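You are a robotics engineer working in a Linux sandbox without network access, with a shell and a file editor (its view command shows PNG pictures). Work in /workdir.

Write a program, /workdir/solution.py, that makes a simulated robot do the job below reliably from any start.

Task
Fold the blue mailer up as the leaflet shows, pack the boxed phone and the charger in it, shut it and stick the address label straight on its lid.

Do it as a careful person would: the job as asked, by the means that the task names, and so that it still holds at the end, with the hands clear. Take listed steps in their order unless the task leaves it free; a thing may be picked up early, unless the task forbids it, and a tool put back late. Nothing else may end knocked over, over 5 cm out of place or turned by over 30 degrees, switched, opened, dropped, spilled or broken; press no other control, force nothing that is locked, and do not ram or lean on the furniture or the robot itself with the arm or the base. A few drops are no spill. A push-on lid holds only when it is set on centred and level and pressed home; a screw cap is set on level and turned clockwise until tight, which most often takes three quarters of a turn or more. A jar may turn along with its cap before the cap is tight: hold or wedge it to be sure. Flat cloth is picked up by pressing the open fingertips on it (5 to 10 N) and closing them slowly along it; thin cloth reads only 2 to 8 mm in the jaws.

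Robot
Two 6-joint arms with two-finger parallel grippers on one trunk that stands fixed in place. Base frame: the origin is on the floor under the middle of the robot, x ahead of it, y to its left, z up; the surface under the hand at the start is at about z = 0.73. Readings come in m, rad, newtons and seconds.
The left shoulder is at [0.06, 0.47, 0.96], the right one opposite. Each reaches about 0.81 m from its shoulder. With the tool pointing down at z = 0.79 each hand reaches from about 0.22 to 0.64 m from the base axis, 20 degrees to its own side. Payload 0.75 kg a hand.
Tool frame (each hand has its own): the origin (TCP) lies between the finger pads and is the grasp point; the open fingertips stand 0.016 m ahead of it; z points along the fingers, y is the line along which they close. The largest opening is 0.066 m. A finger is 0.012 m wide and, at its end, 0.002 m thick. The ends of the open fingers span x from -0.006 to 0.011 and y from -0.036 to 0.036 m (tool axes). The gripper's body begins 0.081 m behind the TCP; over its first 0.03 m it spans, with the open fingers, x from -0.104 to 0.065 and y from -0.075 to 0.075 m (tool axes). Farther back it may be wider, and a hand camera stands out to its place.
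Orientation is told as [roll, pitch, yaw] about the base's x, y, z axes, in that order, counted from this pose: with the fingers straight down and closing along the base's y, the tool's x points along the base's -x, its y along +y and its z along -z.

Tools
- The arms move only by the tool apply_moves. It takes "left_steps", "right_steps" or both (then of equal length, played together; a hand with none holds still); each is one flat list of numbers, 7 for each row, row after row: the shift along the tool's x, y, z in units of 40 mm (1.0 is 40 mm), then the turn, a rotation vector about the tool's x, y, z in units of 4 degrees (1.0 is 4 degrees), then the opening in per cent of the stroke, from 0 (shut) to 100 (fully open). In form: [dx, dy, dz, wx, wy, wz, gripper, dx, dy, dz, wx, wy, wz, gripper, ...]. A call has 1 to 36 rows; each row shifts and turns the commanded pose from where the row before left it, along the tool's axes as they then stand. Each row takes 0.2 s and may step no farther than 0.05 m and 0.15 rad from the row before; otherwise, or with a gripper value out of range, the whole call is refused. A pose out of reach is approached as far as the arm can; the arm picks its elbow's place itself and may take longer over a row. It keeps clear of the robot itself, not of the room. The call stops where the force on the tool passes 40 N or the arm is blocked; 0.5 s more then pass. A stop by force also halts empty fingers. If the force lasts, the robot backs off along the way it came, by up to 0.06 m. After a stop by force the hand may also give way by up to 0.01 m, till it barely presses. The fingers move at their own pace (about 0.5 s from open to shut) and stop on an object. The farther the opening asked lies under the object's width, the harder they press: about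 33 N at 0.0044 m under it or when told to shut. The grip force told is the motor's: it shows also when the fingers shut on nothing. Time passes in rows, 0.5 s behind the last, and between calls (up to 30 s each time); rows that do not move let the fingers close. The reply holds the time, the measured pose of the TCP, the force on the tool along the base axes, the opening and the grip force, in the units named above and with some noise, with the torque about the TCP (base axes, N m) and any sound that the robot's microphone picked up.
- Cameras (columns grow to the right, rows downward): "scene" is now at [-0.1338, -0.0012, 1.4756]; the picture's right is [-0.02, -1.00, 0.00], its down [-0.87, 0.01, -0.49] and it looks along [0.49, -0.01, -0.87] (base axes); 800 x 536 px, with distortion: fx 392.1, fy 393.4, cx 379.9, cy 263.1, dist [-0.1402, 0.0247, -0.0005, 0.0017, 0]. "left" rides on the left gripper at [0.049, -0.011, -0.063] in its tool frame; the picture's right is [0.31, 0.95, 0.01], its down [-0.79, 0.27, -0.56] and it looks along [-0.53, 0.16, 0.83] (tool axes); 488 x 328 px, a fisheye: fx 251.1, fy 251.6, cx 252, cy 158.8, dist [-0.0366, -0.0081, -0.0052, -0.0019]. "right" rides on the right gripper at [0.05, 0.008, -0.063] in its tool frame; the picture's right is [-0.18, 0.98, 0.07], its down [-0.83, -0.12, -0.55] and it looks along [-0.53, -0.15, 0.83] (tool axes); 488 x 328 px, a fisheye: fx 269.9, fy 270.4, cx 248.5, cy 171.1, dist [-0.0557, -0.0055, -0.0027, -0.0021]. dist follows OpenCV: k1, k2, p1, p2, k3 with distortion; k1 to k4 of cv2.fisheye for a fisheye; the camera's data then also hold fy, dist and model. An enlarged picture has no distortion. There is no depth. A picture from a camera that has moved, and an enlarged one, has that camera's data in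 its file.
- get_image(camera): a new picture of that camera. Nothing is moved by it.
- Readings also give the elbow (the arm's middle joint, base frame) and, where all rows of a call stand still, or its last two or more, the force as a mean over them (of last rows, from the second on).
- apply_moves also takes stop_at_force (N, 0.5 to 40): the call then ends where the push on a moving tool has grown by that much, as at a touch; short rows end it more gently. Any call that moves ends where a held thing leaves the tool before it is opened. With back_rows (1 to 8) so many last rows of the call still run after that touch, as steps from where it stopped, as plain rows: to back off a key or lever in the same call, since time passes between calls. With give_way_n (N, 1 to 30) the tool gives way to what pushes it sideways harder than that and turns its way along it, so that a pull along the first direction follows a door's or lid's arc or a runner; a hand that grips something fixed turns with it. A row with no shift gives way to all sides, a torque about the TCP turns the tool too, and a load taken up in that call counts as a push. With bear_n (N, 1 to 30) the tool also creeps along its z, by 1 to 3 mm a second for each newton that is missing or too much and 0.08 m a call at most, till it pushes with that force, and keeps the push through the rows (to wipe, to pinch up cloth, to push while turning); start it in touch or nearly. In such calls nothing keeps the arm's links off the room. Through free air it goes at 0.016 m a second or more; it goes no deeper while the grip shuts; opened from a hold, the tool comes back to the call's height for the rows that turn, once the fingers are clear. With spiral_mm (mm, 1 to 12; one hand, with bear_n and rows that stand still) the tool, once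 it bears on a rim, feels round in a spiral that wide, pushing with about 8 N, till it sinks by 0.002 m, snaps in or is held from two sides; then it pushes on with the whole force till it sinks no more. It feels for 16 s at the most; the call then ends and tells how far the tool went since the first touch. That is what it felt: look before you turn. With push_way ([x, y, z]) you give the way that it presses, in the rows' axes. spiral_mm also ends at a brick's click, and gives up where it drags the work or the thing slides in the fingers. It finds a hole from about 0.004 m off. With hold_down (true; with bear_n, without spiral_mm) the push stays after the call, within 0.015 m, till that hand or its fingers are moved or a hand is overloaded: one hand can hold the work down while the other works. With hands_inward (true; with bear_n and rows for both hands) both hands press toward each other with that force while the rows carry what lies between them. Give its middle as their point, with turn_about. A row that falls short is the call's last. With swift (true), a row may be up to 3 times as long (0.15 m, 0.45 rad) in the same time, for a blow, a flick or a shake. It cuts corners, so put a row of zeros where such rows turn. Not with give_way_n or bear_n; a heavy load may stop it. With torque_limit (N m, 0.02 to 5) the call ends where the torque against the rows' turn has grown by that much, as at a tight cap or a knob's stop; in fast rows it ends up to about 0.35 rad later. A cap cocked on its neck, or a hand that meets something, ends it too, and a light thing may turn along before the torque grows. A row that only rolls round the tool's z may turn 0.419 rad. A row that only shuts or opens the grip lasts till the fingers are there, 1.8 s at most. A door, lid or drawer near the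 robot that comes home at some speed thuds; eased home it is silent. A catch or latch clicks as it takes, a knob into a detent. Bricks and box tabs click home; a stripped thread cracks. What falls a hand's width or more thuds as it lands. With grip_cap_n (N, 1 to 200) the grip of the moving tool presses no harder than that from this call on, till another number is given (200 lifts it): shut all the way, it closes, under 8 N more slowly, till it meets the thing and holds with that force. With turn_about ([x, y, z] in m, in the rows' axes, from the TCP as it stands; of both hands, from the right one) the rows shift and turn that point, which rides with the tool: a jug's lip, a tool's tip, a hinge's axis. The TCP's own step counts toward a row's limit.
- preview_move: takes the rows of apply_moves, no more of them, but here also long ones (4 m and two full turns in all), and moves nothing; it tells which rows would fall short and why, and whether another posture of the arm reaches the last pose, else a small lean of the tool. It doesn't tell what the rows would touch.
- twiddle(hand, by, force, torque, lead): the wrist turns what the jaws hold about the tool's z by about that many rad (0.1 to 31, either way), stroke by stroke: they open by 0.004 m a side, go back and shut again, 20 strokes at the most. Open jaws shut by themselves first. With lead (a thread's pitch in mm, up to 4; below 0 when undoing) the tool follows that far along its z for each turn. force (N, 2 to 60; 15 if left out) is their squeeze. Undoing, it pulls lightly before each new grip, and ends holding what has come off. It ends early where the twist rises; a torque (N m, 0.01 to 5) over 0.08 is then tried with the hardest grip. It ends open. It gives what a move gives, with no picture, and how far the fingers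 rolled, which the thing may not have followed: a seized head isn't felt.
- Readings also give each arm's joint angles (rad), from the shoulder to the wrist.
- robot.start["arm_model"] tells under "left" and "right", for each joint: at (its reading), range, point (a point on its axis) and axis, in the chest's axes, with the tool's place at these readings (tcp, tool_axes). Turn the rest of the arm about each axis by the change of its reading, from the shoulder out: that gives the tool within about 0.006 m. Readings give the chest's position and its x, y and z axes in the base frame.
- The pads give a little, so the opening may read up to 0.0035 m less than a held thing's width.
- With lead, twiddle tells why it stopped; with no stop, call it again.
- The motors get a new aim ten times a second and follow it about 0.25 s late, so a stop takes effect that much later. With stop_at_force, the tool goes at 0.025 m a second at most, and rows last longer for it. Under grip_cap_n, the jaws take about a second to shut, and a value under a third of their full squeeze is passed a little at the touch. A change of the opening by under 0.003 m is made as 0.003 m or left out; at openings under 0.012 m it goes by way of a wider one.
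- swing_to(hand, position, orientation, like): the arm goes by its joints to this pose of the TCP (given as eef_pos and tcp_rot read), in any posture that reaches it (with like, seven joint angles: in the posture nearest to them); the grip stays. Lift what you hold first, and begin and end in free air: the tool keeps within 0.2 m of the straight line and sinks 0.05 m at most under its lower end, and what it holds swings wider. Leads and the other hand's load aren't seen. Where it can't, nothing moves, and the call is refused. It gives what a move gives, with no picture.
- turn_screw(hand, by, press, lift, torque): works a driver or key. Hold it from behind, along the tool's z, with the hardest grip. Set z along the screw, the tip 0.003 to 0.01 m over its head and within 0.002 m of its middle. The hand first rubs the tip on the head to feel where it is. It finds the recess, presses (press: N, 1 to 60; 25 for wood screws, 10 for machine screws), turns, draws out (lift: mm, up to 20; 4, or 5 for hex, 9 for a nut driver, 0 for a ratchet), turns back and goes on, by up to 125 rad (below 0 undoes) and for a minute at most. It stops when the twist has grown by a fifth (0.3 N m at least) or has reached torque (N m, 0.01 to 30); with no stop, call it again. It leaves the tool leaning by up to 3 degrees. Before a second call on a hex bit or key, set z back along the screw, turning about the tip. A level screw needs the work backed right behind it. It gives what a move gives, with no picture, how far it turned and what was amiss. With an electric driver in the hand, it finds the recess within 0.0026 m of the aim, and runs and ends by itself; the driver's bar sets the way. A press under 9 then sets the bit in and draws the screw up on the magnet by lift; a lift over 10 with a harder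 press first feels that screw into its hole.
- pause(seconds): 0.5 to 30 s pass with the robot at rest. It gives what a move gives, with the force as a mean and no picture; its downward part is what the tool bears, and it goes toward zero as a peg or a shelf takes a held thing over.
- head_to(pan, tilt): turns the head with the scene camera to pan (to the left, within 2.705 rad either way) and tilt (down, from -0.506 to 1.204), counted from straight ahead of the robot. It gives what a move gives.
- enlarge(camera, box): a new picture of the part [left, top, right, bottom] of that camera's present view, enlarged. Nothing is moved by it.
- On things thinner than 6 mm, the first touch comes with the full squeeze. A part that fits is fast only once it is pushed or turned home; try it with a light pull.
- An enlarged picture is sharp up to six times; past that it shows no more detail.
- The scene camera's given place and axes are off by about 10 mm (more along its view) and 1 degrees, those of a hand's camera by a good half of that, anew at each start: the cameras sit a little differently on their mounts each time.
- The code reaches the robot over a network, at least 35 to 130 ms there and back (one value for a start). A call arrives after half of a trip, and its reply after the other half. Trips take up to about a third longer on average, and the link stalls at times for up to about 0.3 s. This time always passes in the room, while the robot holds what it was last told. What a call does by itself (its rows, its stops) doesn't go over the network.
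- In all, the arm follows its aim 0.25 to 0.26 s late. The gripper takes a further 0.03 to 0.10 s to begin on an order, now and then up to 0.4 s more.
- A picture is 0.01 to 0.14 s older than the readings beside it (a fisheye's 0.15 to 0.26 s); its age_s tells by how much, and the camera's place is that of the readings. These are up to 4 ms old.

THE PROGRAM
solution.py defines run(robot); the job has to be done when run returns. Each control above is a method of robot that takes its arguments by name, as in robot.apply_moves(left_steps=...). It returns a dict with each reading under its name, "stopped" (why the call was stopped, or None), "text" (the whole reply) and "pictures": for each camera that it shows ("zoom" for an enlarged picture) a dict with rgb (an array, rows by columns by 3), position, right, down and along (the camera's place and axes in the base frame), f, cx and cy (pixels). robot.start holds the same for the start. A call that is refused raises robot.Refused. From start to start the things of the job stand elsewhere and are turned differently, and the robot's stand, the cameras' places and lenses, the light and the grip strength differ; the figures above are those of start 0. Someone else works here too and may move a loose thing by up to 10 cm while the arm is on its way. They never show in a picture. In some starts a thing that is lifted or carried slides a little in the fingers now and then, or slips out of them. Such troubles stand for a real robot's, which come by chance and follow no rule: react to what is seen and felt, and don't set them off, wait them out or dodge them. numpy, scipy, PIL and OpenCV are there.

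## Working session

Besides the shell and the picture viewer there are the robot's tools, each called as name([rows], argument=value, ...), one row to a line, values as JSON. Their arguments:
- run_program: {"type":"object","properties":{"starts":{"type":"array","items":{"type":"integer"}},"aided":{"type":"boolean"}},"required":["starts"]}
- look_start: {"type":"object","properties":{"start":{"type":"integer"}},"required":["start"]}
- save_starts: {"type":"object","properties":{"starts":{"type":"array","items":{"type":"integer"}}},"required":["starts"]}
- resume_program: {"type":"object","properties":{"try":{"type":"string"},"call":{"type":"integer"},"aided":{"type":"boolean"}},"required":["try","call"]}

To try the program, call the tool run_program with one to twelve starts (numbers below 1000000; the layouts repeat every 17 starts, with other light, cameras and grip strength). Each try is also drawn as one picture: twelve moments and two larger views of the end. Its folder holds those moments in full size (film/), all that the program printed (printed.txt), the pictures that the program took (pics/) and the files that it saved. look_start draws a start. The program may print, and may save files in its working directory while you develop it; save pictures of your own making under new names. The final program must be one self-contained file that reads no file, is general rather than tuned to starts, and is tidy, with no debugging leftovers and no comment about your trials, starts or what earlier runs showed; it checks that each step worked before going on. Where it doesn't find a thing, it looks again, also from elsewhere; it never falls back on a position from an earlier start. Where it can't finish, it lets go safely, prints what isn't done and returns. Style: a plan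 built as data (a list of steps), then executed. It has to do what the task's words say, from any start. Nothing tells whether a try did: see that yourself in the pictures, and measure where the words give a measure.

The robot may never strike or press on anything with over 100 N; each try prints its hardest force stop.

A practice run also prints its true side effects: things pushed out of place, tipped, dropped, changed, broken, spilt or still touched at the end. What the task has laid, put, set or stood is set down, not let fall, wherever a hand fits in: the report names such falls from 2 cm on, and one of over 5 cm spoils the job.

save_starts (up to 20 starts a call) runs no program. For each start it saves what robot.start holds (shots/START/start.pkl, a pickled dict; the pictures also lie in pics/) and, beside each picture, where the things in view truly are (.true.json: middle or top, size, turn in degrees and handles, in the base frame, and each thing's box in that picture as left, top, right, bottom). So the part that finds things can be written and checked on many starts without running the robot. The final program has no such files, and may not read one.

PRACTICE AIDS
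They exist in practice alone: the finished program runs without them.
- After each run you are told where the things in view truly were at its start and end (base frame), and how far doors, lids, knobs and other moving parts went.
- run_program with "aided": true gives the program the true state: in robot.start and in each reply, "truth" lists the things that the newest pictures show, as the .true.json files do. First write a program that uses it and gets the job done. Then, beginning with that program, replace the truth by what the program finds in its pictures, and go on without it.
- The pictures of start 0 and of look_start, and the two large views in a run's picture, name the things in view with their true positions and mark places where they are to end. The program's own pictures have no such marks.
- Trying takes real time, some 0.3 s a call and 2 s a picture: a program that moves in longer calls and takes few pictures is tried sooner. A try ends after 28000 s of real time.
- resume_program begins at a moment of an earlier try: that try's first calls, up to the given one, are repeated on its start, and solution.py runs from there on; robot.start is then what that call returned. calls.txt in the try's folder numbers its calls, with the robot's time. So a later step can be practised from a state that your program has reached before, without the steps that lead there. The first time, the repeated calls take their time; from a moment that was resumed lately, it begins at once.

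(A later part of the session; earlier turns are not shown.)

```bash
cd /workdir && cat src/a_base.py src/b_arms.py
```

```text
"""Fold the blue mailer, pack the boxed phone and the charger in it, shut it and stick the label on its lid.

Poses are 4 x 4 matrices in metres. Places on the mailer are written in millimetres and degrees in its own frame:
the origin is under the middle of its floor, X points to the lid, Y to the left and Z up.
"""
import copy
import re
from collections import namedtuple
from itertools import product

import cv2
import numpy as np
from scipy import ndimage
from scipy.optimize import least_squares
from scipy.spatial.transform import Rotation

HANDS = ("left", "right")
SIDE = {"left": 1.0, "right": -1.0}
OTHER = {"left": "right", "right": "left"}
DOWN = np.diag([-1.0, 1.0, -1.0])
EX, EY, EZ = np.eye(3)
TIP = 0.016
STROKE = 0.066


class Trouble(Exception):
    """A step can't go on as planned."""


# Geometry

def mm(*values):
    return np.array(values, float) / 1000


def unit(v):
    v = np.asarray(v, float)
    return v / np.linalg.norm(v)


def wrap(angle):
    return (angle + np.pi) % (2 * np.pi) - np.pi


def rotv(v):
    return cv2.Rodrigues(np.asarray(v, float))[0]


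def turn(axis, degrees):
    return rotv(unit(axis) * np.radians(degrees))


def logv(R):
    return Rotation.from_matrix(R).as_rotvec()


def pose(R=np.eye(3), p=(0, 0, 0)):
    T = np.eye(4)
    T[:3, :3], T[:3, 3] = R, p
    return T


def inv(T):
    return pose(T[:3, :3].T, -T[:3, :3].T @ T[:3, 3])


def apply(T, points):
    return np.asarray(points, float) @ T[:3, :3].T + T[:3, 3]


def twist(x):
    return pose(rotv(x[3:6]), x[:3])


def blend(A, B, s):
    return pose(A[:3, :3] @ rotv(s * logv(A[:3, :3].T @ B[:3, :3])), A[:3, 3] + s * (B[:3, 3] - A[:3, 3]))


def about(axis, angle):
    """The rotation about a unit axis, for one angle (rad) or an array of them."""
    K, angle = np.cross(np.eye(3), axis), np.asarray(angle)[..., None, None]
    return np.eye(3) + np.sin(angle) * K + (1 - np.cos(angle)) * (K @ K)


def rot_y(angle):
    return about(EY, angle)


def rot_z(angle):
    return about(EZ, angle)


def flat_pose(x, y, z, yaw):
    return pose(rot_z(yaw), (x, y, z))


def yaw_of(T):
    return np.arctan2(T[1, 0], T[0, 0])


def lean(azimuth, tilt, spin):
    """Tool axes of a hand that leans by tilt toward azimuth; spin is where its camera's side points when upright."""
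    a = np.radians(azimuth)
    return turn((-np.sin(a), np.cos(a), 0), tilt) @ turn(EZ, spin + 180) @ DOWN


def tilted(back, out, spin):
    return lean(np.degrees(np.arctan2(out, back)), np.hypot(back, out), spin)


def attitude(T):
    """The hand's lean, as a level rotation vector, and its spin."""
    axis = np.cross(-EZ, T[:3, 2])
    tilt = axis / (np.linalg.norm(axis) + 1e-12) * np.arccos(np.clip(-T[2, 2], -1, 1))
    return np.array([*tilt[:2], yaw_of(rotv(-tilt) @ T[:3, :3] @ DOWN)])


def span(start, end, step):
    """Evenly spaced values from start to end, no farther apart than step."""
    return np.linspace(start, end, 2 + int(abs(end - start) / step))


# The arms

UPPER = np.array([0.0596, 0.0, 0.3])
FORE, HAND_LENGTH = 0.3, 0.1997
LIMITS = np.array([[-3.05, 3.05], [-1.81, 1.22], [0.3, 3.1], [-3.05, 3.05], [0.2, 2.19], [-3.05, 3.05]])


def shoulder(hand):
    return np.array([0.06, 0.47 * SIDE[hand], 0.96])


def forward(hand, q):
    """Pose of the TCP, and each joint's point and axis."""
    s = SIDE[hand]
    R1 = rot_z(-s * q[0])
    R2 = R1 @ rot_y(q[1])
    R3 = R2 @ rot_y(q[2])
    R4 = R3 @ rot_z(-s * q[3])
    R5 = R4 @ rot_y(q[4])
    R6 = R5 @ rot_z(-s * q[5])
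    base = shoulder(hand)
    elbow = base + R2 @ UPPER
    wrist = elbow + R3[:, 2] * FORE
    points = np.array([base, base, elbow, wrist, wrist, wrist])
    axes = np.array([-s * EZ, R1[:, 1], R1[:, 1], -s * R3[:, 2], R4[:, 1], -s * R5[:, 2]])
    return pose(R6, wrist + R6[:, 2] * HAND_LENGTH), points, axes


def inverse(hand, T):
    """Joint angles for one or many TCP poses; a pose out of reach gives a straight elbow."""
    s = SIDE[hand]
    x, y, z = np.moveaxis(T[..., :3, 3] - T[..., :3, 2] * HAND_LENGTH - shoulder(hand), -1, 0)
    a, bend = np.linalg.norm(UPPER), np.arctan2(UPPER[0], UPPER[2])
    d = np.clip(np.sqrt(x * x + y * y + z * z), 0.02, a + FORE - 1e-6)
    azimuth = np.arctan2(y, x)
    q1 = np.arctan2(np.hypot(x, y), z) - np.arccos((a * a + d * d - FORE ** 2) / (2 * a * d)) - bend
    q2 = np.pi - np.arccos((a * a + FORE ** 2 - d * d) / (2 * a * FORE)) + bend
    M = rot_y(-q1 - q2) @ rot_z(-azimuth) @ T[..., :3, :3]
    return np.stack([-s * azimuth, q1, q2, -s * np.arctan2(M[..., 1, 2], M[..., 0, 2]),
                     np.arccos(np.clip(M[..., 2, 2], -1, 1)), -s * np.arctan2(M[..., 2, 1], -M[..., 2, 0])], -1)


def read_pose(reply, hand):
    return pose(Rotation.from_euler("xyz", reply[hand + "_tcp_rot"]).as_matrix() @ DOWN, reply[hand + "_eef_pos"])


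def read_joints(reply, hand):
    return np.delete(reply[hand + "_joint angles"], 2)


def cuboid(xs, ys, zs):
    return mm(*product(xs, ys, zs))


def hand_parts(hand, opening):
    """The corners of the fingers, rail, cameras and motor, in the tool's frame."""
    y = 500 * opening
    finger = np.stack([cuboid((-28, 28), (y, y + 22), (-44,)), cuboid((-4, 8), (y, y + 2), (16,))], 1).reshape(8, 3)
    root = cuboid((-28, 28), (y, y + 22), (-81, -44))
    return np.array([finger, finger * [1, -1, 1], root, root * [1, -1, 1], cuboid((-24, 24), (-75, 75), (-105, -81)),
                     cuboid((38, 70), (-30 * SIDE[hand], 0), (-86, -58)), cuboid((-104, -35), (-22, 22), (-125, -85)),
                     cuboid((-33, 33), (-35, 35), (-220, -81))])


def wireframe(parts, count=9):
    """Points along the edges of solids that are given by their eight corners."""
    a, b = np.array([(i, i | bit) for i in range(8) for bit in (1, 2, 4) if not i & bit]).T
    return np.linspace(parts[..., a, :], parts[..., b, :], count).reshape(-1, 3)


def gravity_load(hand, q):
    T, points, axes = forward(hand, q)
    load = np.zeros(6)
    for mass, centre, n in ((0.8, 0.4 * points[1] + 0.6 * points[2], 2), (0.9, 0.4 * points[2] + 0.6 * points[3], 3),
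                            (0.8, points[3] + 0.08 * T[:3, 2], 6)):
        arm = centre - points[:n]
        load[:n] += 9.81 * mass * (arm[:, 0] * axes[:n, 1] - arm[:, 1] * axes[:n, 0])
    return load


class Aim:
    """A true pose of the TCP, and the force (base axes) that the hand is to exert at a point of the tool."""

    def __init__(self, T, force=(0, 0, 0), at=(0, 0, TIP), opening=None):
        self.T, self.force, self.at, self.opening = T, np.array(force, float), np.array(at, float), opening

    def toward(self, other, s, change):
        mixed = attitude(self.T) + s * change
        R = rotv([*mixed[:2], 0]) @ rot_z(mixed[2]) @ DOWN
        point = (1 - s) * apply(self.T, other.at) + s * apply(other.T, other.at)
        opening = self.opening if other.opening is None else (1 - s) * self.opening + s * other.opening
        return Aim(pose(R, point - R @ other.at), (1 - s) * self.force + s * other.force, other.at, opening)


def turn_between(hand, A, B):
    """The change of attitude that leads from pose A to pose B within the range of the wrist."""
    change = attitude(B) - attitude(A)
    roll = SIDE[hand] * (inverse(hand, B)[5] - inverse(hand, A)[5])
    change[2] = roll + wrap(change[2] - roll)
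    return change


class Arm:
    """What is known of one arm: its command, the errors of its encoders and camera, and its lag."""

    LAG = np.array([[0.7, -3, 0, -1.2], [-1, -9.3, 3.2, -1.4], [-2.2, -5.5, 2.3, -1],
                    [-0.8, -3.5, 6, -1.2], [-1, -5.5, -2, -2], [1, -4, 0, 0]]) / 1000
    LAG_SPREAD = np.array([[1, 1.5, 0.01, 0.01], [3, 4, 0.6, 0.5], [3, 3, 0.8, 0.6],
                           [1.5, 2, 3, 1], [1.5, 2, 3, 1], [1.5, 2, 0.01, 0.01]]) / 1000

    STIFFNESS = np.array([160.0, 190.0, 400.0, 64.0, 128.0, 20.0])

    def __init__(self, hand):
        self.hand = hand
        self.strain = np.zeros(6)
        self.offsets = np.zeros(6)
        self.mount = np.zeros(6)
        self.way = np.zeros(6)
        self.lag = self.LAG.copy()
        self.lags_seen = []
        self.opening = STROKE
        self.command = self.goal = self.q = None
        self.adrift = True

    def lag_terms(self, q, way):
        load = gravity_load(self.hand, q)
        return np.column_stack([np.ones(6), way, load, way * np.abs(load - 0.8 * self.strain * self.STIFFNESS)])

    def learn_lag(self, reply):
        q = inverse(self.hand, read_pose(reply, self.hand))
        asked = inverse(self.hand, self.command)
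        if q[4] < 0.3:
            return
        self.lags_seen.append((self.lag_terms(self.q, self.way), q - asked))
        terms, seen = (np.array(x) for x in zip(*self.lags_seen))
        for j in range(6):
            weight = (np.abs(terms[:, j, 1]) > 0.99) / 0.003
            A = np.vstack([terms[:, j] * weight[:, None], np.diag(1 / self.LAG_SPREAD[j])])
            b = np.concatenate([seen[:, j] * weight, self.LAG[j] / self.LAG_SPREAD[j]])
            self.lag[j] = np.linalg.lstsq(A, b, rcond=None)[0]

    def reaches(self, T):
        q = inverse(self.hand, T) - self.offsets
        return ((LIMITS[:, 0] < q) & (q < LIMITS[:, 1])).all()

    def command_for(self, goal):
        """Advance to this aim and give the pose that has to be commanded for it."""
        q = inverse(self.hand, goal.T)
        _, points, axes = forward(self.hand, q)
        strain = (np.cross(apply(goal.T, goal.at) - points, goal.force) * axes).sum(1) / self.STIFFNESS
        self.way = np.clip(self.way + (q + strain - self.q - self.strain) / 0.002, -1, 1)
        self.q, self.goal, self.strain = q, goal, strain
        return forward(self.hand, q + strain - self.offsets - (self.lag_terms(q, self.way) * self.lag).sum(1))[0]


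class Body:
    """Moves the hands along true poses and takes pictures with true camera poses."""

    def __init__(self, robot):
        self.robot = robot
        self.reply = robot.start
        self.arms = {hand: Arm(hand) for hand in HANDS}
        self.head_error = np.zeros(6)
        self.clicks = 0

    def call(self, name, **arguments):
        try:
            self.reply = getattr(self.robot, name)(**arguments)
        except self.robot.Refused as refusal:
            for hand in HANDS:
                self.resync(hand)
            raise Trouble(str(refusal)) from refusal
        self.clicks += "click" in (self.reply.get("heard") or "")
        return self.reply

    def joints(self, hand):
        coarse = read_joints(self.reply, hand)
        fine = inverse(hand, read_pose(self.reply, hand))
        return fine if np.abs(fine - coarse).max() < 0.01 else coarse

    def where(self, hand):
        return forward(hand, self.joints(hand) + self.arms[hand].offsets)[0]

    def resync(self, hand):
        """Take up a hand's state after a stop; its command is known only roughly until its next swing."""
        arm = self.arms[hand]
        arm.q, arm.way, arm.strain = self.joints(hand) + arm.offsets, np.zeros(6), np.zeros(6)
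        arm.command, arm.adrift = arm.command_for(Aim(self.where(hand))), True

    def swing(self, hand, T):
        arm = self.arms[hand]
        arm.q = self.joints(hand) + arm.offsets
        arm.command, arm.adrift = arm.command_for(Aim(T)), False
        self.call("swing_to", hand=hand, position=arm.command[:3, 3].tolist(), like=np.insert(arm.q, 2, 0).tolist(),
                  orientation=Rotation.from_matrix(arm.command[:3, :3] @ DOWN).as_euler("xyz").tolist())

    def waypoints(self, paths, step, rest):
        """The aims of all moving hands for each row."""
        starts = [Aim(a.goal.T, a.goal.force, opening=a.opening) for a in map(self.arms.get, paths)]
        for i in range(max(map(len, paths.values())) + rest):
            ends = [path[min(i, len(path) - 1)] for path in paths.values()]
            turns = [turn_between(hand, A.T, B.T) for hand, A, B in zip(paths, starts, ends)]
            n = 1 + int(max(max(np.linalg.norm(apply(B.T, B.at) - apply(A.T, B.at)) / step,
                                np.linalg.norm(change) / min(0.135, 0.03 + 8 * step),
                                np.linalg.norm(B.force - A.force) / 6) for A, B, change in zip(starts, ends, turns)))
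            paces = np.array([0.5] + [1] * (n - 1) + [0.5, 0.2] if n > 1 and step > 0.01 else [1] * n)
            for s in np.cumsum(paces) / paces.sum():
                aims = [A.toward(B, s, change) for A, B, change in zip(starts, ends, turns)]
                yield aims
            starts = aims

    def move(self, paths, step=0.03, grip=None, rest=0, carrying=False, **options):
        """Follow the aims of one or both hands."""
        arms = [self.arms[hand] for hand in paths]
        for hand, opening in (grip or {}).items():
            self.arms[hand].opening = opening
        todo = list(self.waypoints(paths, step, rest))
        for aims in todo:
            for hand, aim in zip(paths, aims):
                if not self.arms[hand].reaches(aim.T):
                    raise Trouble(f"the {hand} hand can't reach {np.round(aim.T[:3, 3], 3)} {inverse(hand, aim.T)}")
        while todo:
            rows, counts = {arm.hand + "_steps": [] for arm in arms}, []
            for count, aims in enumerate(todo, 1):
                old = [arm.command for arm in arms]
                new = [arm.command_for(aim) for arm, aim in zip(arms, aims)]
                parts = 1 + int(max(max(np.linalg.norm(B[:3, 3] - A[:3, 3]) / 0.049,
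                                        np.linalg.norm(logv(A[:3, :3].T @ B[:3, :3])) / 0.149)
                                    for A, B in zip(old, new)))
                for arm, aim, A, B in zip(arms, aims, old, new):
                    arm.opening = np.clip(aim.opening, 0, STROKE)
                    for part in range(1, parts + 1):
                        D = inv(arm.command) @ blend(A, B, part / parts)
                        arm.command = blend(A, B, part / parts)
                        rows[arm.hand + "_steps"] += [*D[:3, 3] / 0.04, *np.degrees(logv(D[:3, :3])) / 4,
                                                      100 * arm.opening / STROKE]
                counts += [count] * parts
                if len(counts) > 33:
                    break
            stopped = self.call("apply_moves", **rows, **options)["stopped"]
            if stopped:
                for hand in HANDS:
                    self.resync(hand)
                if carrying or "held thing left" not in stopped:
                    raise Trouble(stopped.split(";")[0])
                row = re.search(r"row (\d+)", stopped)
                counts = counts[:int(row[1])] if row else counts
            todo = todo[counts[-1]:]

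    def look(self, camera, box=None):
        if box is None:
            view = View(self.robot.get_image(camera=camera)["pictures"][camera])
        else:
            view = View(self.robot.enlarge(camera=camera, box=[int(v) for v in box])["pictures"]["zoom"])
        view.camera, view.told = camera, view.T
        if camera in HANDS:
            view.q, view.told = self.joints(camera), inv(read_pose(self.reply, camera)) @ view.T
        view.T = self.camera_pose(view)
        return view

    def camera_pose(self, view):
        if view.camera == "scene":
            return view.told @ twist(self.head_error)
        arm = self.arms[view.camera]
        return forward(view.camera, view.q + arm.offsets)[0] @ view.told @ twist(arm.mount)
```

```bash
cd /workdir && cat src/c_cam.py src/d_blank.py src/e_panels.py src/g_things.py
```

```text
# The cameras

class View:
    """One picture with its lens; T is the camera's pose (right, down, along)."""

    def __init__(self, picture):
        self.rgb = np.asarray(picture["rgb"], np.float32)
        axes = np.column_stack([picture[k] for k in ("right", "down", "along")])
        self.T = pose(Rotation.from_matrix(axes).as_matrix(), picture["position"])
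        self.f = np.array([picture["f"], picture.get("fy") or picture["f"]], float)
        self.c = np.array([picture["cx"], picture["cy"]], float)
        self.fisheye = picture.get("model") == "fisheye"
        self.k = np.zeros(5) if picture.get("dist") is None else np.asarray(picture["dist"], float)
        self.size = np.array(self.rgb.shape[1::-1])

    def project(self, points, T=None):
        P = apply(inv(self.T if T is None else T), points)
        k = self.k
        if self.fisheye:
            r = np.hypot(P[..., 0], P[..., 1]) + 1e-12
            t = np.minimum(np.arctan2(r, P[..., 2]), 1.3)
            scale = t * (1 + t ** 2 * (k[0] + t ** 2 * (k[1] + t ** 2 * (k[2] + t ** 2 * k[3])))) / r
            return P[..., :2] * (scale * np.where(t < 1.3, 1, 3))[..., None] * self.f + self.c
        x, y = np.moveaxis(P[..., :2] / np.maximum(P[..., 2:], 1e-3), -1, 0)
        r2 = np.minimum(x * x + y * y, 2.5)
        g = 1 + r2 * (k[0] + r2 * (k[1] + r2 * k[4]))
        return np.stack([x * g + 2 * k[2] * x * y + k[3] * (r2 + 2 * x * x),
                         y * g + 2 * k[3] * x * y + k[2] * (r2 + 2 * y * y)], -1) * self.f + self.c

    def rays(self, pixels):
        """Unit rays in the camera's own axes."""
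        K = np.array([[self.f[0], 0, self.c[0]], [0, self.f[1], self.c[1]], [0, 0, 1]])
        pixels = np.asarray(pixels, float).reshape(-1, 1, 2)
        if self.fisheye:
            flat = cv2.fisheye.undistortPoints(pixels, K, self.k)
        else:
            flat = cv2.undistortPointsIter(pixels, K, self.k, None, None, (cv2.TERM_CRITERIA_COUNT, 20, 0))
        rays = np.column_stack([flat[:, 0], np.ones(len(flat))])
        return rays / np.linalg.norm(rays, axis=1, keepdims=True)

    def on_plane(self, pixels, z, T=None):
        T = self.T if T is None else T
        rays = self.rays(pixels) @ T[:3, :3].T
        return T[:3, 3] + rays * ((z - T[2, 3]) / np.minimum(rays[:, 2:], -0.02))

    def inside(self, pixels, margin=3):
        return ((pixels >= margin) & (pixels <= self.size - 1 - margin)).all(-1)


def sample(image, pixels):
    pixels = np.asarray(pixels, np.float32)
    return cv2.remap(image, pixels[..., 0], pixels[..., 1], cv2.INTER_LINEAR, borderMode=cv2.BORDER_REPLICATE)


def blueness(rgb):
    return np.minimum(rgb[..., 2] - 0.5 * (rgb[..., 0] + rgb[..., 1]), 3.0 * (rgb[..., 2] - rgb[..., 1]))


def blue_mask(rgb):
    rgb = cv2.GaussianBlur(rgb, (0, 0), 1.0)
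    return blueness(rgb) > 0.24 * rgb[..., 2] + 6


# The flat blank, which also serves to calibrate the arms and cameras

CARD = 0.003
HALF_OUTLINE = np.array([
    (-99, 0), (-100.5, 5.5), (-104.5, 9.5), (-110, 11), (-110, 90), (-108.3, 90), (-106.8, 112.3), (-92.1, 136.8),
    (-58, 136.8), (-54.7, 133), (-54.7, 91), (-53, 91), (-53, 152.3), (-49.2, 152.3), (-49, 159), (-45.9, 215.1),
    (-11, 215.1), (11, 215.1), (45.9, 215.1), (49, 159), (49.2, 152.3), (53, 152.3), (53, 91), (54.7, 91), (54.7, 133),
    (58, 136.8), (92.1, 136.8), (106.8, 112.3), (108.3, 90), (110, 90), (110, 82.5), (111.5, 82.5), (115.3, 94.6),
    (121.4, 105.4), (131.2, 115.3), (142.5, 124.3), (155.5, 131.8), (185.5, 131.8), (203.2, 82.9), (209.5, 82.9),
    (209.5, 77.7), (241.5, 77.7), (249.6, 75.5), (256.4, 70.6), (261, 63.5), (262.6, 56), (262.6, 0)]) / 1000
OUTLINE = np.vstack([HALF_OUTLINE, HALF_OUTLINE[-2:0:-1] * [1, -1]])


def outline_samples():
    points, along = [], []
    for a, b in zip(OUTLINE, np.roll(OUTLINE, -1, 0)):
        length, (x, y) = np.linalg.norm(b - a), np.abs(a + b) / 2
        if length < 0.006 or x < 0.002 or (0.052 < x < 0.056 and y < 0.125):
            continue
        n = max(1, int((length - 0.003) / 0.004))
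        for s in 0.0015 + (np.arange(n) + 0.5) / n * (length - 0.003):
            points.append([*a + (b - a) * s / length, CARD])
            along.append([*(b - a) / length, 0])
    return np.array(points), np.array(along), np.cross(EZ, along)


RIM, RIM_ALONG, RIM_OUT = outline_samples()


def outline_distance_map():
    filled = cv2.fillPoly(np.zeros((1000, 1000), np.uint8), [np.round(OUTLINE * 1000 + 500).astype(np.int32)], 1)
    filled = cv2.morphologyEx(filled, cv2.MORPH_CLOSE, np.ones((3, 3), np.uint8))
    return (ndimage.distance_transform_edt(1 - filled) - ndimage.distance_transform_edt(filled)) / 1000


OUTLINE_DISTANCE = outline_distance_map()


def find_blank(view, z):
    """Rough pose of the flat blank from the blue in a picture, and the share of it that was seen."""
    cell, half = 0.004, 75
    xs, ys = np.arange(-0.25, 1.05, cell), np.arange(-0.8, 0.8, cell)
    pixels = view.project(np.stack([*np.meshgrid(xs, ys), np.full((len(ys), len(xs)), z)], -1))
    blue = sample(blue_mask(view.rgb).astype(np.float32), pixels) * view.inside(pixels)
    best = (-1, None)
    for yaw in np.radians(np.arange(-180, 180, 3)):
        corners = np.round(OUTLINE @ rot_z(yaw)[:2, :2].T / cell + half).astype(np.int32)
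        shape = cv2.fillPoly(np.zeros((2 * half + 1,) * 2, np.float32), [corners], 1)
        scores = cv2.matchTemplate(blue, 2 * shape - cv2.dilate(shape, np.ones((9, 9))), cv2.TM_CCORR) / shape.sum()
        _, score, _, (i, j) = cv2.minMaxLoc(scores)
        if score > best[0]:
            best = (score, flat_pose(xs[i + half], ys[j + half], z, yaw))
    return best[1], best[0]


def rim_edges(view, T, reach):
    """Where the blank's rim really shows near where a camera at T (in the blank's frame) should see it."""
    at = view.project(RIM, T)
    tangent = view.project(RIM + 1e-4 * RIM_ALONG, T) - at
    normal = tangent[:, ::-1] * [-1, 1] / (np.linalg.norm(tangent, axis=1, keepdims=True) + 1e-12)
    normal *= np.sign((normal * (view.project(RIM + 1e-4 * RIM_OUT, T) - at)).sum(1, keepdims=True))
    steps = np.arange(-reach - 4, reach + 4.01, 0.5)
    colours = sample(view.rgb, at[:, None] + steps[:, None] * normal[:, None])
    blue = blueness(colours)
    fall = -ndimage.gaussian_filter1d(blue, 2, axis=1, order=1)
    i, k = np.arange(len(at)), fall[:, 8:-8].argmax(1) + 8
    a, b, c = fall[i, k - 1], fall[i, k], fall[i, k + 1]
    shift = steps[k] + 0.5 * np.clip(0.5 * (a - c) / (a - 2 * b + c - 1e-9), -1, 1)
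    good = (view.inside(at, 8) & (blue[i, k - 6] > 0.2 * colours[i, k - 6, 2] + 6) & (b >= np.maximum(a, c))
            & (blue[i, k + 7] < 0.5 * blue[i, k - 6]) & (colours[i, k + 8, 0] > 1.3 * colours[i, k - 6, 0] + 10))
    return RIM[good], (at + normal * shift[:, None])[good], normal[good]


def edge_errors(view, T, edges):
    points, pixels, normals = edges
    return ((view.project(points, T) - pixels) * normals).sum(1)


def match_blank(view, blank):
    """The blank's rim as this picture shows it, or None if it doesn't show enough of it."""
    T = inv(blank) @ view.T
    mask = cv2.morphologyEx(blue_mask(view.rgb).astype(np.uint8), cv2.MORPH_CLOSE, np.ones((3, 3), np.uint8))
    contours = [c[:, 0] for c in cv2.findContours(mask, cv2.RETR_EXTERNAL, cv2.CHAIN_APPROX_NONE)[0]
                if cv2.contourArea(c) > 1500]
    if not contours:
        return None
    pixels = np.vstack(contours)[::3]
    beside = cv2.dilate(view.rgb[..., 0], np.ones((9, 9), np.uint8))[pixels[:, 1], pixels[:, 0]]
    pixels = pixels[view.inside(pixels) & (beside > 1.4 * np.median(view.rgb[..., 0][mask > 0]) + 15)]
    if len(pixels) < 40:
        return None
    rays = view.rays(pixels)
    scale = [0.01] * 3 + [0.05] * 3

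    def off_outline(x):
        C = T @ twist(x)
        way = rays @ C[:3, :3].T
        far = (CARD - C[2, 3]) / np.minimum(way[:, 2], -0.05)
        hits = (C[:3, 3] + way * far[:, None]) * 1000 + 500
        off = ndimage.map_coordinates(OUTLINE_DISTANCE, [hits[:, 1], hits[:, 0]], order=1, mode="nearest")
        return np.concatenate([off / far * view.f[0] * np.sqrt(np.abs(way[:, 2])), x[:3] / 0.003, x[3:] / 0.02])

    x = np.zeros(6)
    for tolerance in (25, 10, 3, 1):
        x = least_squares(off_outline, x, loss="cauchy", f_scale=tolerance, x_scale=scale, max_nfev=25).x
    T = T @ twist(x)
    for reach in (5, 3, 2):
        edges = rim_edges(view, T, reach)
        if len(edges[0]) < 40:
            return None
        fit = least_squares(lambda x: edge_errors(view, T @ twist(x), edges), np.zeros(6), loss="cauchy",
                            f_scale=0.6, x_scale=scale, max_nfev=25)
        T = T @ twist(fit.x)
    good = np.abs(fit.fun) < 1.2
    return tuple(part[good] for part in edges) if good.mean() > 0.75 else None


def calibrate(body, sightings, blank):
    """Fit the encoders' offsets, the cameras' seats and the blank's pose to all pictures of the blank."""
    spread = np.concatenate([np.radians([0.7, 0.5, 0.6, 2.5, 1.5, 1.5]), [0.005] * 3, np.radians([0.5] * 3)] * 2
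                            + [[0.008] * 3, np.radians([0.8] * 3)])

    def take(x):
        for i, hand in enumerate(HANDS):
            body.arms[hand].offsets, body.arms[hand].mount = x[12 * i:12 * i + 6], x[12 * i + 6:12 * i + 12]
        body.head_error = x[24:30]
        return flat_pose(*x[30:])

    def errors(x):
        back = inv(take(x))
        return np.concatenate([edge_errors(view, back @ body.camera_pose(view), edges) / 2
                               for view, edges in sightings] + [x[:30] / spread])

    now = np.concatenate([part for arm in body.arms.values() for part in (arm.offsets, arm.mount)]
                         + [body.head_error, blank[:3, 3], [yaw_of(blank)]])
    fit = least_squares(errors, now, x_scale=0.01, max_nfev=15)
    return take(fit.x), 2 * np.median(np.abs(fit.fun[:-30]))


# The mailer as panels on creases

def both_halves(*half):
    return [*half, *((x, -y) for x, y in half[::-1])]


def panel_table():
    """Each panel's parent, a point and the direction of its crease, and its corners, all in the flat blank."""
    table = {
        "floor": (None, (0, 0), EX, both_halves((-51.5, 93.4), (51.5, 93.4))),
        "front": ("floor", (-51.5, 0), EY, both_halves((-99, 0), (-102.2, 7.8), (-110, 11), (-110, 90), (-51.5, 90))[1:]),
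        "back": ("floor", (51.5, 0), -EY, both_halves((51.5, 90), (110, 90))),
        "lid": ("back", (110.4, 0), -EY, both_halves((110.4, 82.5), (209.5, 82.5))),
        "flap": ("lid", (209.5, 0), -EY, both_halves((209.5, 77.7), (241.5, 77.7), (249.6, 75.5), (256.4, 70.6),
                                                     (261, 63.5), (262.6, 56)))}
    ear = [(54.7, 90), (54.7, 133), (58, 136.8), (92.1, 136.8), (106.8, 112.3), (108.3, 90)]
    for side, s in SIDE.items():
        for name, parent, y, corners in (
                ("front ear", "front", 90, [(-x, y) for x, y in ear[::-1]]), ("back ear", "back", 90, ear),
                ("outer", "floor", 93.4, [(-53, 93.4), (-53, 152.3), (53, 152.3), (53, 93.4)]),
                ("top", side + " outer", 152.3, [(-49.2, 152.3), (-49, 159), (49, 159), (49.2, 152.3)]),
                ("inner", side + " top", 159, [(-49, 159), (-45.9, 215.1), (45.9, 215.1), (49, 159)]),
                ("wing", "lid", 82, [(111.5, 82), (115.3, 94.6), (121.4, 105.4), (131.2, 115.3), (142.5, 124.3),
                                     (155.5, 131.8), (185.5, 131.8), (203.5, 82)])):
            table[f"{side} {name}"] = (parent, (0, s * y), s * EX, [(x, s * y) for x, y in corners][::int(s)])
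    return {name: (parent, mm(*pivot, 1.5), axis, mm(*corners)) for name, (parent, pivot, axis, corners) in table.items()}


PANELS = panel_table()


def crease_angle(name, angles):
    """The angle given for an inner wall is that of its whole roll, which it shares with the wall's top."""
    side, _, part = name.partition(" ")
    if part not in ("top", "inner"):
        return angles.get(name, 0)
    roll = angles.get(side + " inner", 0)
    return min(0.75 * roll, 90) if part == "top" else max(0.25 * roll, roll - 90)


def panel_pose(name, angles):
    """Carries points of the flat blank to where they are with the creases at these angles (degrees)."""
    parent, pivot, axis, _ = PANELS[name]
    if parent is None:
        return np.eye(4)
    R = rotv(axis * np.radians(crease_angle(name, angles)))
    return panel_pose(parent, angles) @ pose(R, pivot - R @ pivot)


def slab(name, angles):
    """The corners of a panel's outer and inner face."""
    corners = PANELS[name][3]
    return apply(panel_pose(name, angles), [np.column_stack([corners, [z] * len(corners)]) for z in (0, CARD)])


def spot(panel, angles, point):
    """Where a point of the flat blank lies now (mm), and the normal of its panel's inner face."""
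    T = panel_pose(panel, angles)
    return 1000 * apply(T, mm(*point)), T[:3, 2]


FINGER = np.array([(2 + x * (6 + 0.36 * up), y * (2 + 0.33 * up), -up)
                   for up in range(0, 61, 2) for x in (-1, 0, 1) for y in (0, 1)])


def touching(panel, angles, place, axes, fingers=(-1, 1)):
    """As spot, for a fingertip over a place on a panel's outer face when the finger just touches that face."""
    points = np.vstack([FINGER * [1, f, 1] for f in fingers]) @ axes.T @ panel_pose(panel, angles)[:3, :3] + [*place, 0]
    corners = np.float32(1000 * PANELS[panel][3])
    depth = max([z for x, y, z in points if cv2.pointPolygonTest(corners, (x, y), False) > 0], default=0)
    return spot(panel, angles, (*place, -depth))


# The phone, the charger and the label's feeder

PHONE, CHARGER, LABEL = "boxed phone", "charger", "address label"
FEEDER_HEIGHT = 0.0755


class Block(namedtuple("Block", "T size")):
    """An upright cuboid; T is the pose of the middle of its top, with x along its length."""

    def clearance(self, points):
        inside = apply(inv(self.T), points)
        return np.maximum((np.abs(inside[..., :2]) - self.size[:2] / 2).max(-1), inside[..., 2])

    def points(self):
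        return apply(self.T, wireframe(cuboid((-500, 500), (-500, 500), (-1000, 0)) * self.size))


def feeder_of(label):
    return Block(label.T @ pose(p=mm(45, 0, 0)), mm(118, 120, 75))


PLATFORM = Block(pose(p=(-0.31, 0, 0.833)), np.array([1.0, 2.0, 0.1]))
BACKDROP = Block(pose(p=(1.1, 0, 1.1)), np.array([1.0, 2.0, 0.4]))
```

```bash
cd /workdir && sed -n 1,330p src/h_job.py
```

```text
# The job

MIRROR = np.diag([1.0, -1.0, 1.0, 1.0])
LID_TOP = 60.5
NEAREST = 0.285


class Hands:
    """Simple moves at the mailer. They are written for the left hand and mirrored for the right one."""

    def __init__(self, body):
        self.body = body
        self.box = None
        self.angles = {name: 0.0 for name in PANELS}
        self.things = {}
        self.grips = {}
        self.spins = {hand: 150 for hand in HANDS}

    def at(self, hand, tip, axes, opening=0, finger=0, force=(0, 0, 0), on=np.eye(4), frame=None):
        """An aim for one fingertip (finger is 1 or -1), or for the middle between the two."""
        frame = self.box if frame is None else frame
        point = mm(2, finger * opening / 2, 16)
        T, force = on @ pose(axes, mm(*tip) - axes @ point), np.array(force, float)
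        if hand == "right":
            T, point, force = MIRROR @ T @ MIRROR, point * [1, -1, 1], force * [1, -1, 1]
        return Aim(frame @ T, frame[:3, :3] @ force, point, opening / 1000)

    def play(self, paths, step=30, **options):
        self.body.move(paths, step=step / 1000, **options)

    def go(self, hand, *aims, **options):
        self.play({hand: aims}, **options)

    def wait(self, seconds):
        self.body.call("pause", seconds=seconds)

    def gripped(self, hand, what, low=1, high=4):
        width = 1000 * self.body.reply[hand + "_grip_width"]
        if not low <= width <= high:
            raise Trouble(f"the {hand} hand has no hold on the {what}")
        return width

    def let_go(self, hand, way=(0, 0, 60)):
        T = self.body.arms[hand].goal.T
        self.go(hand, Aim(T), Aim(pose(p=self.box[:3, :3] @ (mm(*way) * [1, SIDE[hand], 1])) @ T), step=20)

    def release(self, hand, opening=20):
        """Unload the hand, open it and draw it back along its fingers."""
        T = self.body.arms[hand].goal.T
        self.grips.pop(hand, None)
        self.go(hand, Aim(T), Aim(T, opening=opening / 1000), rest=2, step=5, grip_cap_n=200)
        self.go(hand, Aim(T @ pose(p=mm(0, 0, -70))), step=20)

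    def rest_aim(self, hand):
        return self.at(hand, (-20, 215, 135), lean(80, 15, np.clip(self.spins[hand], 35, 225)), 20)

    def park(self, **spins):
        """Bring the named hands to rest beside the mailer, then give them these spins."""
        for hand in spins.keys() & self.grips.keys():
            self.release(hand)
        paths = {hand: [self.rest_aim(hand)] for hand in spins}
        self.spins.update(spins)
        paths = {hand: path + [self.rest_aim(hand)] for hand, path in paths.items()
                 if not np.allclose(self.rest_aim(hand).T, self.body.arms[hand].goal.T, atol=0.03)}
        if paths:
            self.play(paths)
        for hand in spins:
            if self.body.arms[hand].adrift:
                self.body.swing(hand, self.rest_aim(hand).T)

    def park_free_hands(self):
        self.park(**{hand: self.spins[hand] for hand in HANDS if hand not in self.grips})

    def hold_down(self, hand, x, y, axes, force=20, opening=0):
        def tips(z, force=0):
            return self.at(hand, (x, y, z), axes, opening, force=(0, 0, -force))

        self.go(hand, tips(75), tips(9))
        self.go(hand, tips(3), tips(2, force), step=4)

    def hold_front(self, hand):
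        def jaws(z, opening, force=0):
            return self.at(hand, (-52, 45 + 0.33 * z, z), lean(90, 18, 270), opening, force=(0, 0, -force))

        self.park(**{hand: 240})
        self.go(hand, jaws(85, 40), jaws(22, 26), step=20)
        self.go(hand, jaws(22, 8), jaws(22, 0), jaws(22, 0), jaws(22, 0), jaws(22, 0, 14), step=5)
        self.grips[hand] = "front"
        self.gripped(hand, "front wall")

    def on_side(self, hand, z, opening=0, force=0, roll=0):
        return self.at(hand, (-5 - 0.16 * z, 90, z), tilted(-12.5, roll, 0), opening, force=(0, 0, -force))

    def hold_side(self, hand):
        """Hold the mailer by its finished side wall, else by the two ears with the back wall upright."""
        def ears(z, opening, force=0):
            return self.at(hand, (11 - 0.1 * z, 89.5, z), tilted(-26, 0, 0), opening, force=(0, 0, -force))

        if self.grips.get(hand) == "side":
            return
        if self.angles[hand + " inner"] > 170:
            self.park(**{hand: 0})
            self.go(hand, self.on_side(hand, 85, 30), self.on_side(hand, 20, 26), step=20)
            self.go(hand, *[self.on_side(hand, 20)] * 4, self.on_side(hand, 20, 0, 10))
            self.gripped(hand, "side wall", 6, 11)
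        else:
            other = OTHER[hand]
            self.park(left=0, right=0)
            self.go(hand, ears(85, 40), ears(10, 40), step=20)
            self.go(hand, ears(4, 40, 12), step=4)
            self.pinch_wing(other, 35)
            self.go(other, *[self.on_wing(other, 0, back, 2, 35) for back in span(self.angles["back"], 88, 12)], step=8)
            self.angles.update(back=90, front=90, lid=0)
            self.go(hand, ears(6, 40), ears(6, 20), *[ears(6, 0)] * 4, ears(6, 0, 10))
            self.release(other)
            self.gripped(hand, "ears")
        self.grips[hand] = "side"

    def on_wing(self, hand, wing, back, lid, rise=0):
        return self.at(hand, (176, 110, 1.5), turn(EZ, -rise) @ lean(90, 90, 0),
                       on=panel_pose("left wing", {"left wing": wing, "back": back, "lid": lid}))

    def pinch_wing(self, hand, rise=0):
        """Take the lid's wing from the side; near the table the hand comes from above to keep its rail clear."""
        back, lid, wing = self.angles["back"], self.angles["lid"], self.angles[hand + " wing"]
        slope = np.interp(back + lid, [15, 36, 60, 75], [40, 25, 10, 0])
        place = spot("left wing", {"back": back, "lid": lid, "left wing": wing}, (176, 108, 1.5))[0]
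        axes = panel_pose("left wing", {"back": back, "lid": lid, "left wing": slope})[:3, :3]
        axes = axes @ turn(EZ, -rise) @ lean(90, 90, 0)
        self.go(hand, self.at(hand, (90, 200, 125), lean(65, 25, 15), 44), self.at(hand, place - 55 * axes[:, 2], axes, 44))
        self.go(hand, self.at(hand, place, axes, 44), step=15)
        self.go(hand, self.on_wing(hand, slope, back, lid, rise), rest=3, step=3)
        self.gripped(hand, "wing")

    def on_flap(self, hand, lid, flap, opening=0, off=0, force=0):
        return self.at(hand, (242.5 + 0.14 * off, 57 + off, 1.5), turn(EZ, -8) @ lean(90, 90, 0), opening,
                       force=(0, 0, -force), on=panel_pose("flap", {"back": 90, "lid": lid, "flap": flap}))

    def hold_flap(self, hand):
        if self.grips.get(hand) == "flap":
            return
        now = self.angles["lid"], self.angles["flap"]
        opening = 18 if self.angles[hand + " wing"] > 45 else 36
        self.park(**{hand: 240 - 0.8 * now[1]})
        self.go(hand, self.at(hand, (30, 185, 180), lean(75, 50, self.spins[hand]), opening),
                self.on_flap(hand, *now, opening, 55), self.on_flap(hand, *now, opening), step=20)
        self.go(hand, self.on_flap(hand, *now), rest=3)
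        self.grips[hand] = "flap"
        self.gripped(hand, "tuck flap")

    def bend(self, hand, lid, flap, force=0):
        """With the tuck flap in the hand, bring the lid and the flap to these angles."""
        now = np.array([self.angles["lid"], self.angles["flap"]])
        way = np.linspace(now, (lid, flap), 2 + int(np.abs(now - (lid, flap)).max() / 20))
        self.angles.update(lid=lid, flap=flap)
        self.go(hand, *[self.on_flap(hand, *angles, force=force) for angles in way[1:]], step=12)

    def move_mailer(self, goal):
        """Carry the mailer along the table by a wall, or drag it by its two flat sides."""
        def tips(hand, z, force=0):
            x, back = (40, 12) if self.angles["back"] < 15 else (20, 0)
            return self.at(hand, (x, 123, z), tilted(back, 6, 90), force=(0, 0, -force))

        def moved(hand, push):
            aim = self.body.arms[hand].goal
            T = goal @ inv(self.box) @ aim.T
            force = push * (unit(T[:3, 3] - aim.T[:3, 3]) - 2 * EZ)
            return [Aim(aim.T, force, aim.at), Aim(T, force, aim.at), Aim(T, aim.force, aim.at)]

        if self.angles["right inner"] > 170:
            self.park(left=self.spins["left"])
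            self.hold_side("right")
            self.go("right", *moved("right", 0), step=8)
            self.box = goal
        elif self.angles["front"] > 70:
            self.park(right=self.spins["right"])
            self.hold_front("left")
            self.go("left", *moved("left", 0), step=8)
            self.box = goal
            self.release("left", 24)
        else:
            self.park(left=90, right=90)
            self.play({hand: [tips(hand, 80), tips(hand, 9)] for hand in HANDS})
            self.play({hand: [tips(hand, 3), tips(hand, 2, 10)] for hand in HANDS}, step=4)
            self.play({hand: moved(hand, 5) for hand in HANDS}, step=8)
            self.box = goal
            self.play({hand: [tips(hand, 3), tips(hand, 80)] for hand in HANDS}, step=20)


class Folder(Hands):
    """The folds. Card springs back by about half, so each one is bent well past square and held there."""

    # For each angle of an ear: the hand's lean backward and outward, its spin and its opening.
    EAR_HAND = {"back": np.array([(0, -2, 26, 265, 62), (20, -4, 26, 262, 57), (40, -5, 24, 255, 50),
                                  (60, -7, 20, 250, 38), (80, -14, 13, 246, 22), (100, -17, 8, 240, 8),
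                                  (120, -21, 3, 238, 0), (140, -25, 2, 236, 0), (160, -29, 2, 238, 0)]),
                "front": np.array([(0, -3, 12, 240, 0), (90, -11, 10, 240, 0), (160, -3, 12, 240, 0)])}

    def prise(self, edge, azimuth, sway, spin, top, gap):
        """Pin the card behind a crease with one finger, and tip the panel's edge up with the other."""
        out = turn(EZ, azimuth)[:, 0]
        crease, pin = np.cross(out, EZ), np.array([*edge, 0.0]) - (66 - gap) * out
        axes = turn(crease, -3) @ lean(azimuth + 90, sway, spin)

        def jaws(angle, z, force=0, width=66):
            aim = self.at("left", pin + z * EZ, turn(crease, angle) @ axes, width, -np.sign(axes[:, 1] @ out),
                          (0, 0, -force))
            aim.opening = STROKE if width == 66 else 0
            return aim

        self.go("left", jaws(0, 70), jaws(0, 9))
        self.go("left", jaws(0, 3), jaws(0, 2, 14), step=4)
        self.go("left", jaws(0, 2, 14, 63 - gap), grip={"left": 0}, grip_cap_n=7, rest=5)
        self.go("left", jaws(0, 2, 14, 63 - gap), jaws(top, 2, 14, 63 - gap), step=5, grip_cap_n=13)
        self.go("left", jaws(top, 3, 0, self.gripped("left", "card's edge", 42, 64)), step=5)
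        self.go("left", jaws(top, 10), jaws(top, 20), grip={"left": STROKE}, step=10, grip_cap_n=200)
        self.go("left", jaws(0, 70))

    def prise_wing(self):
        self.park(left=0, right=240)
        self.go("left", self.at("left", (120, 140, 100), lean(180, 15, 0), 66))
        self.prise((166, 131.8), 90, 30, 0, 28, 5)

    def prise_front(self):
        self.park(left=240, right=240)
        self.prise((-110, 40), 180, -10, 270, 37, 3.5)

    def raise_back(self):
        """Scoop up the lifted wing and swing the lid and the back wall up by it."""
        def scoop(y, z, opening=36):
            return self.at("left", (176, y, z), lean(90, 45, 0), opening, -1)

        self.park(left=0, right=240)
        self.hold_down("right", -10, 55, lean(90, 15, 250))
        if self.angles["back"] > 12:
            self.pinch_wing("left")
        else:
            self.go("left", scoop(150, 60), scoop(142, 9))
            self.go("left", scoop(136, 3), scoop(120, 3), step=8)
            self.go("left", scoop(104, 16, 30), self.on_wing("left", 40, 0, 0), step=6, rest=3)
            self.gripped("left", "wing")
        self.swing_back(75, 6)
        self.let_go("right", (-20, 30, 60))
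        self.park(right=240)
        self.swing_back(102, 6)
        self.swing_back(52, 0)
        self.release("left", 40)

    def swing_back(self, back, lid):
        way = span(self.angles["back"], back, 15)[1:]
        wings = np.interp(way, [15, 30, 45, 75, 90, 142], [40, 35, 20, 0, 0, -18])
        self.angles.update({"back": back, "left wing": wings[-1]})
        self.go("left", *[self.on_wing("left", wing, angle, lid) for wing, angle in zip(wings, way)], step=12)

    def fold_front(self):
        def finger(angle, push=1):
            axes = turn(EY, -3) @ lean(90, np.interp(angle, [30, 100], [10, 25]), 270)
            place, normal = spot("front", {"front": angle}, (-110 if angle < 90 and push else -95, 42, 0))
            force = 8 * normal
            if angle < 90 and push:
                place, force = place - 15 * EZ, 6 * normal + [3 * normal[2], 0, -2 * normal[0] * normal[2]]
            return self.at("left", place, axes, np.interp(angle, [35, 95], [66, 30]) if push else 30, 1, push * force)

        start = self.angles["front"]
        x, y, z = spot("front", self.angles, (-110, 42, 0))[0]
        upright = turn(EY, -3) @ lean(90, 10, 270)
        self.park(left=240, right=240)
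        self.hold_down("right", 32, 12, lean(90, 30, 270), 20, 28)
        self.go("left", self.at("left", (x - 6, y, z + 50), upright, 66, 1),
                self.at("left", (x - 6, y, z + 12), upright, 66, 1))
        self.go("left", self.at("left", (x - 5, y, max(3, z - 15)), upright, 66, 1), step=10)
        self.angles["front"] = 140
        self.go("left", *map(finger, span(max(20, start), 144, 14)), step=6)
        self.wait(14)
        self.angles["front"] = 85
        self.go("left", *[finger(angle, 0) for angle in (125, 105, 85, 75)], step=10)
        self.let_go("left", (0, 30, 60))
        self.let_go("right", (0, 35, 70))

    def fold_back(self):
        self.park(left=0, right=240)
        self.hold_down("right", -22, 55, lean(90, 15, 250))
        self.pinch_wing("left")
        self.swing_back(83, 6)
        self.let_go("right", (-10, 30, 80))
        self.park(right=240)
        self.swing_back(146, 8)
        self.wait(18)
        self.swing_back(86, 2)
        self.release("left", 40)

    def fold_ear(self, hand, wall, peak):
        def finger(angle, force=3, off=0, up=0):
            *attitude, opening = (np.interp(angle, table[:, 0], column) for column in table.T[1:])
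            axes = tilted(*attitude)
            outer = np.sign(axes[0, 1])
            place, normal = touching(ear, {wall: self.angles[wall], ear: angle},
                                     (88 if wall == "back" else -88, np.interp(angle, [20, 60], [127, 124])),
                                     axes, [outer] if opening > 1 else [-1, 1])
            return self.at(hand, place - off * normal - up * axes[:, 2], axes, opening, outer, force * normal)

        ear, table, start = f"left {wall} ear", self.EAR_HAND[wall], self.angles[f"{hand} {wall} ear"]
        self.go(hand, finger(start, 0, 10, 50), finger(start, 0, 10), step=20)
        self.go(hand, *map(finger, span(start + 15, peak, 20)), step=8)
        self.wait(5)
        self.angles[f"{hand} {wall} ear"] = 90
        self.go(hand, finger(145, 0), finger(120, 0), finger(98, 0), finger(98, 0, 8, 45), step=12)
        self.park(**{hand: 240})

    def fold_back_ear(self, hand):
        """The other hand stands on the floor, and its rail props the lid."""
        def prop(z, force=0, axes=tilted(-13, 10, 262)):
            return self.at(other, (-3 - 0.1 * z, 48 + 0.28 * z, z), axes, force=(0, 0, -force))

        other = OTHER[hand]
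        self.park(left=240, right=240)
        self.go(other, self.at(other, (-30, 100, 100), tilted(-13, 10, 262)), prop(80), prop(9), step=20)
        self.go(other, prop(3), prop(2, 20), step=4)
        self.angles["back"] = min(70, self.angles["back"] + 3)
        self.go(other, prop(2, 20, tilted(0, 16, 280)), step=6)
        self.fold_ear(hand, "back", 164)
        self.go(other, prop(2, 20), prop(3), prop(80), step=15)

    def fold_front_ear(self, hand):
        self.park(**{hand: 240})
        self.hold_front(OTHER[hand])
        self.angles["front"] = 90
        self.fold_ear(hand, "front", 157)
```

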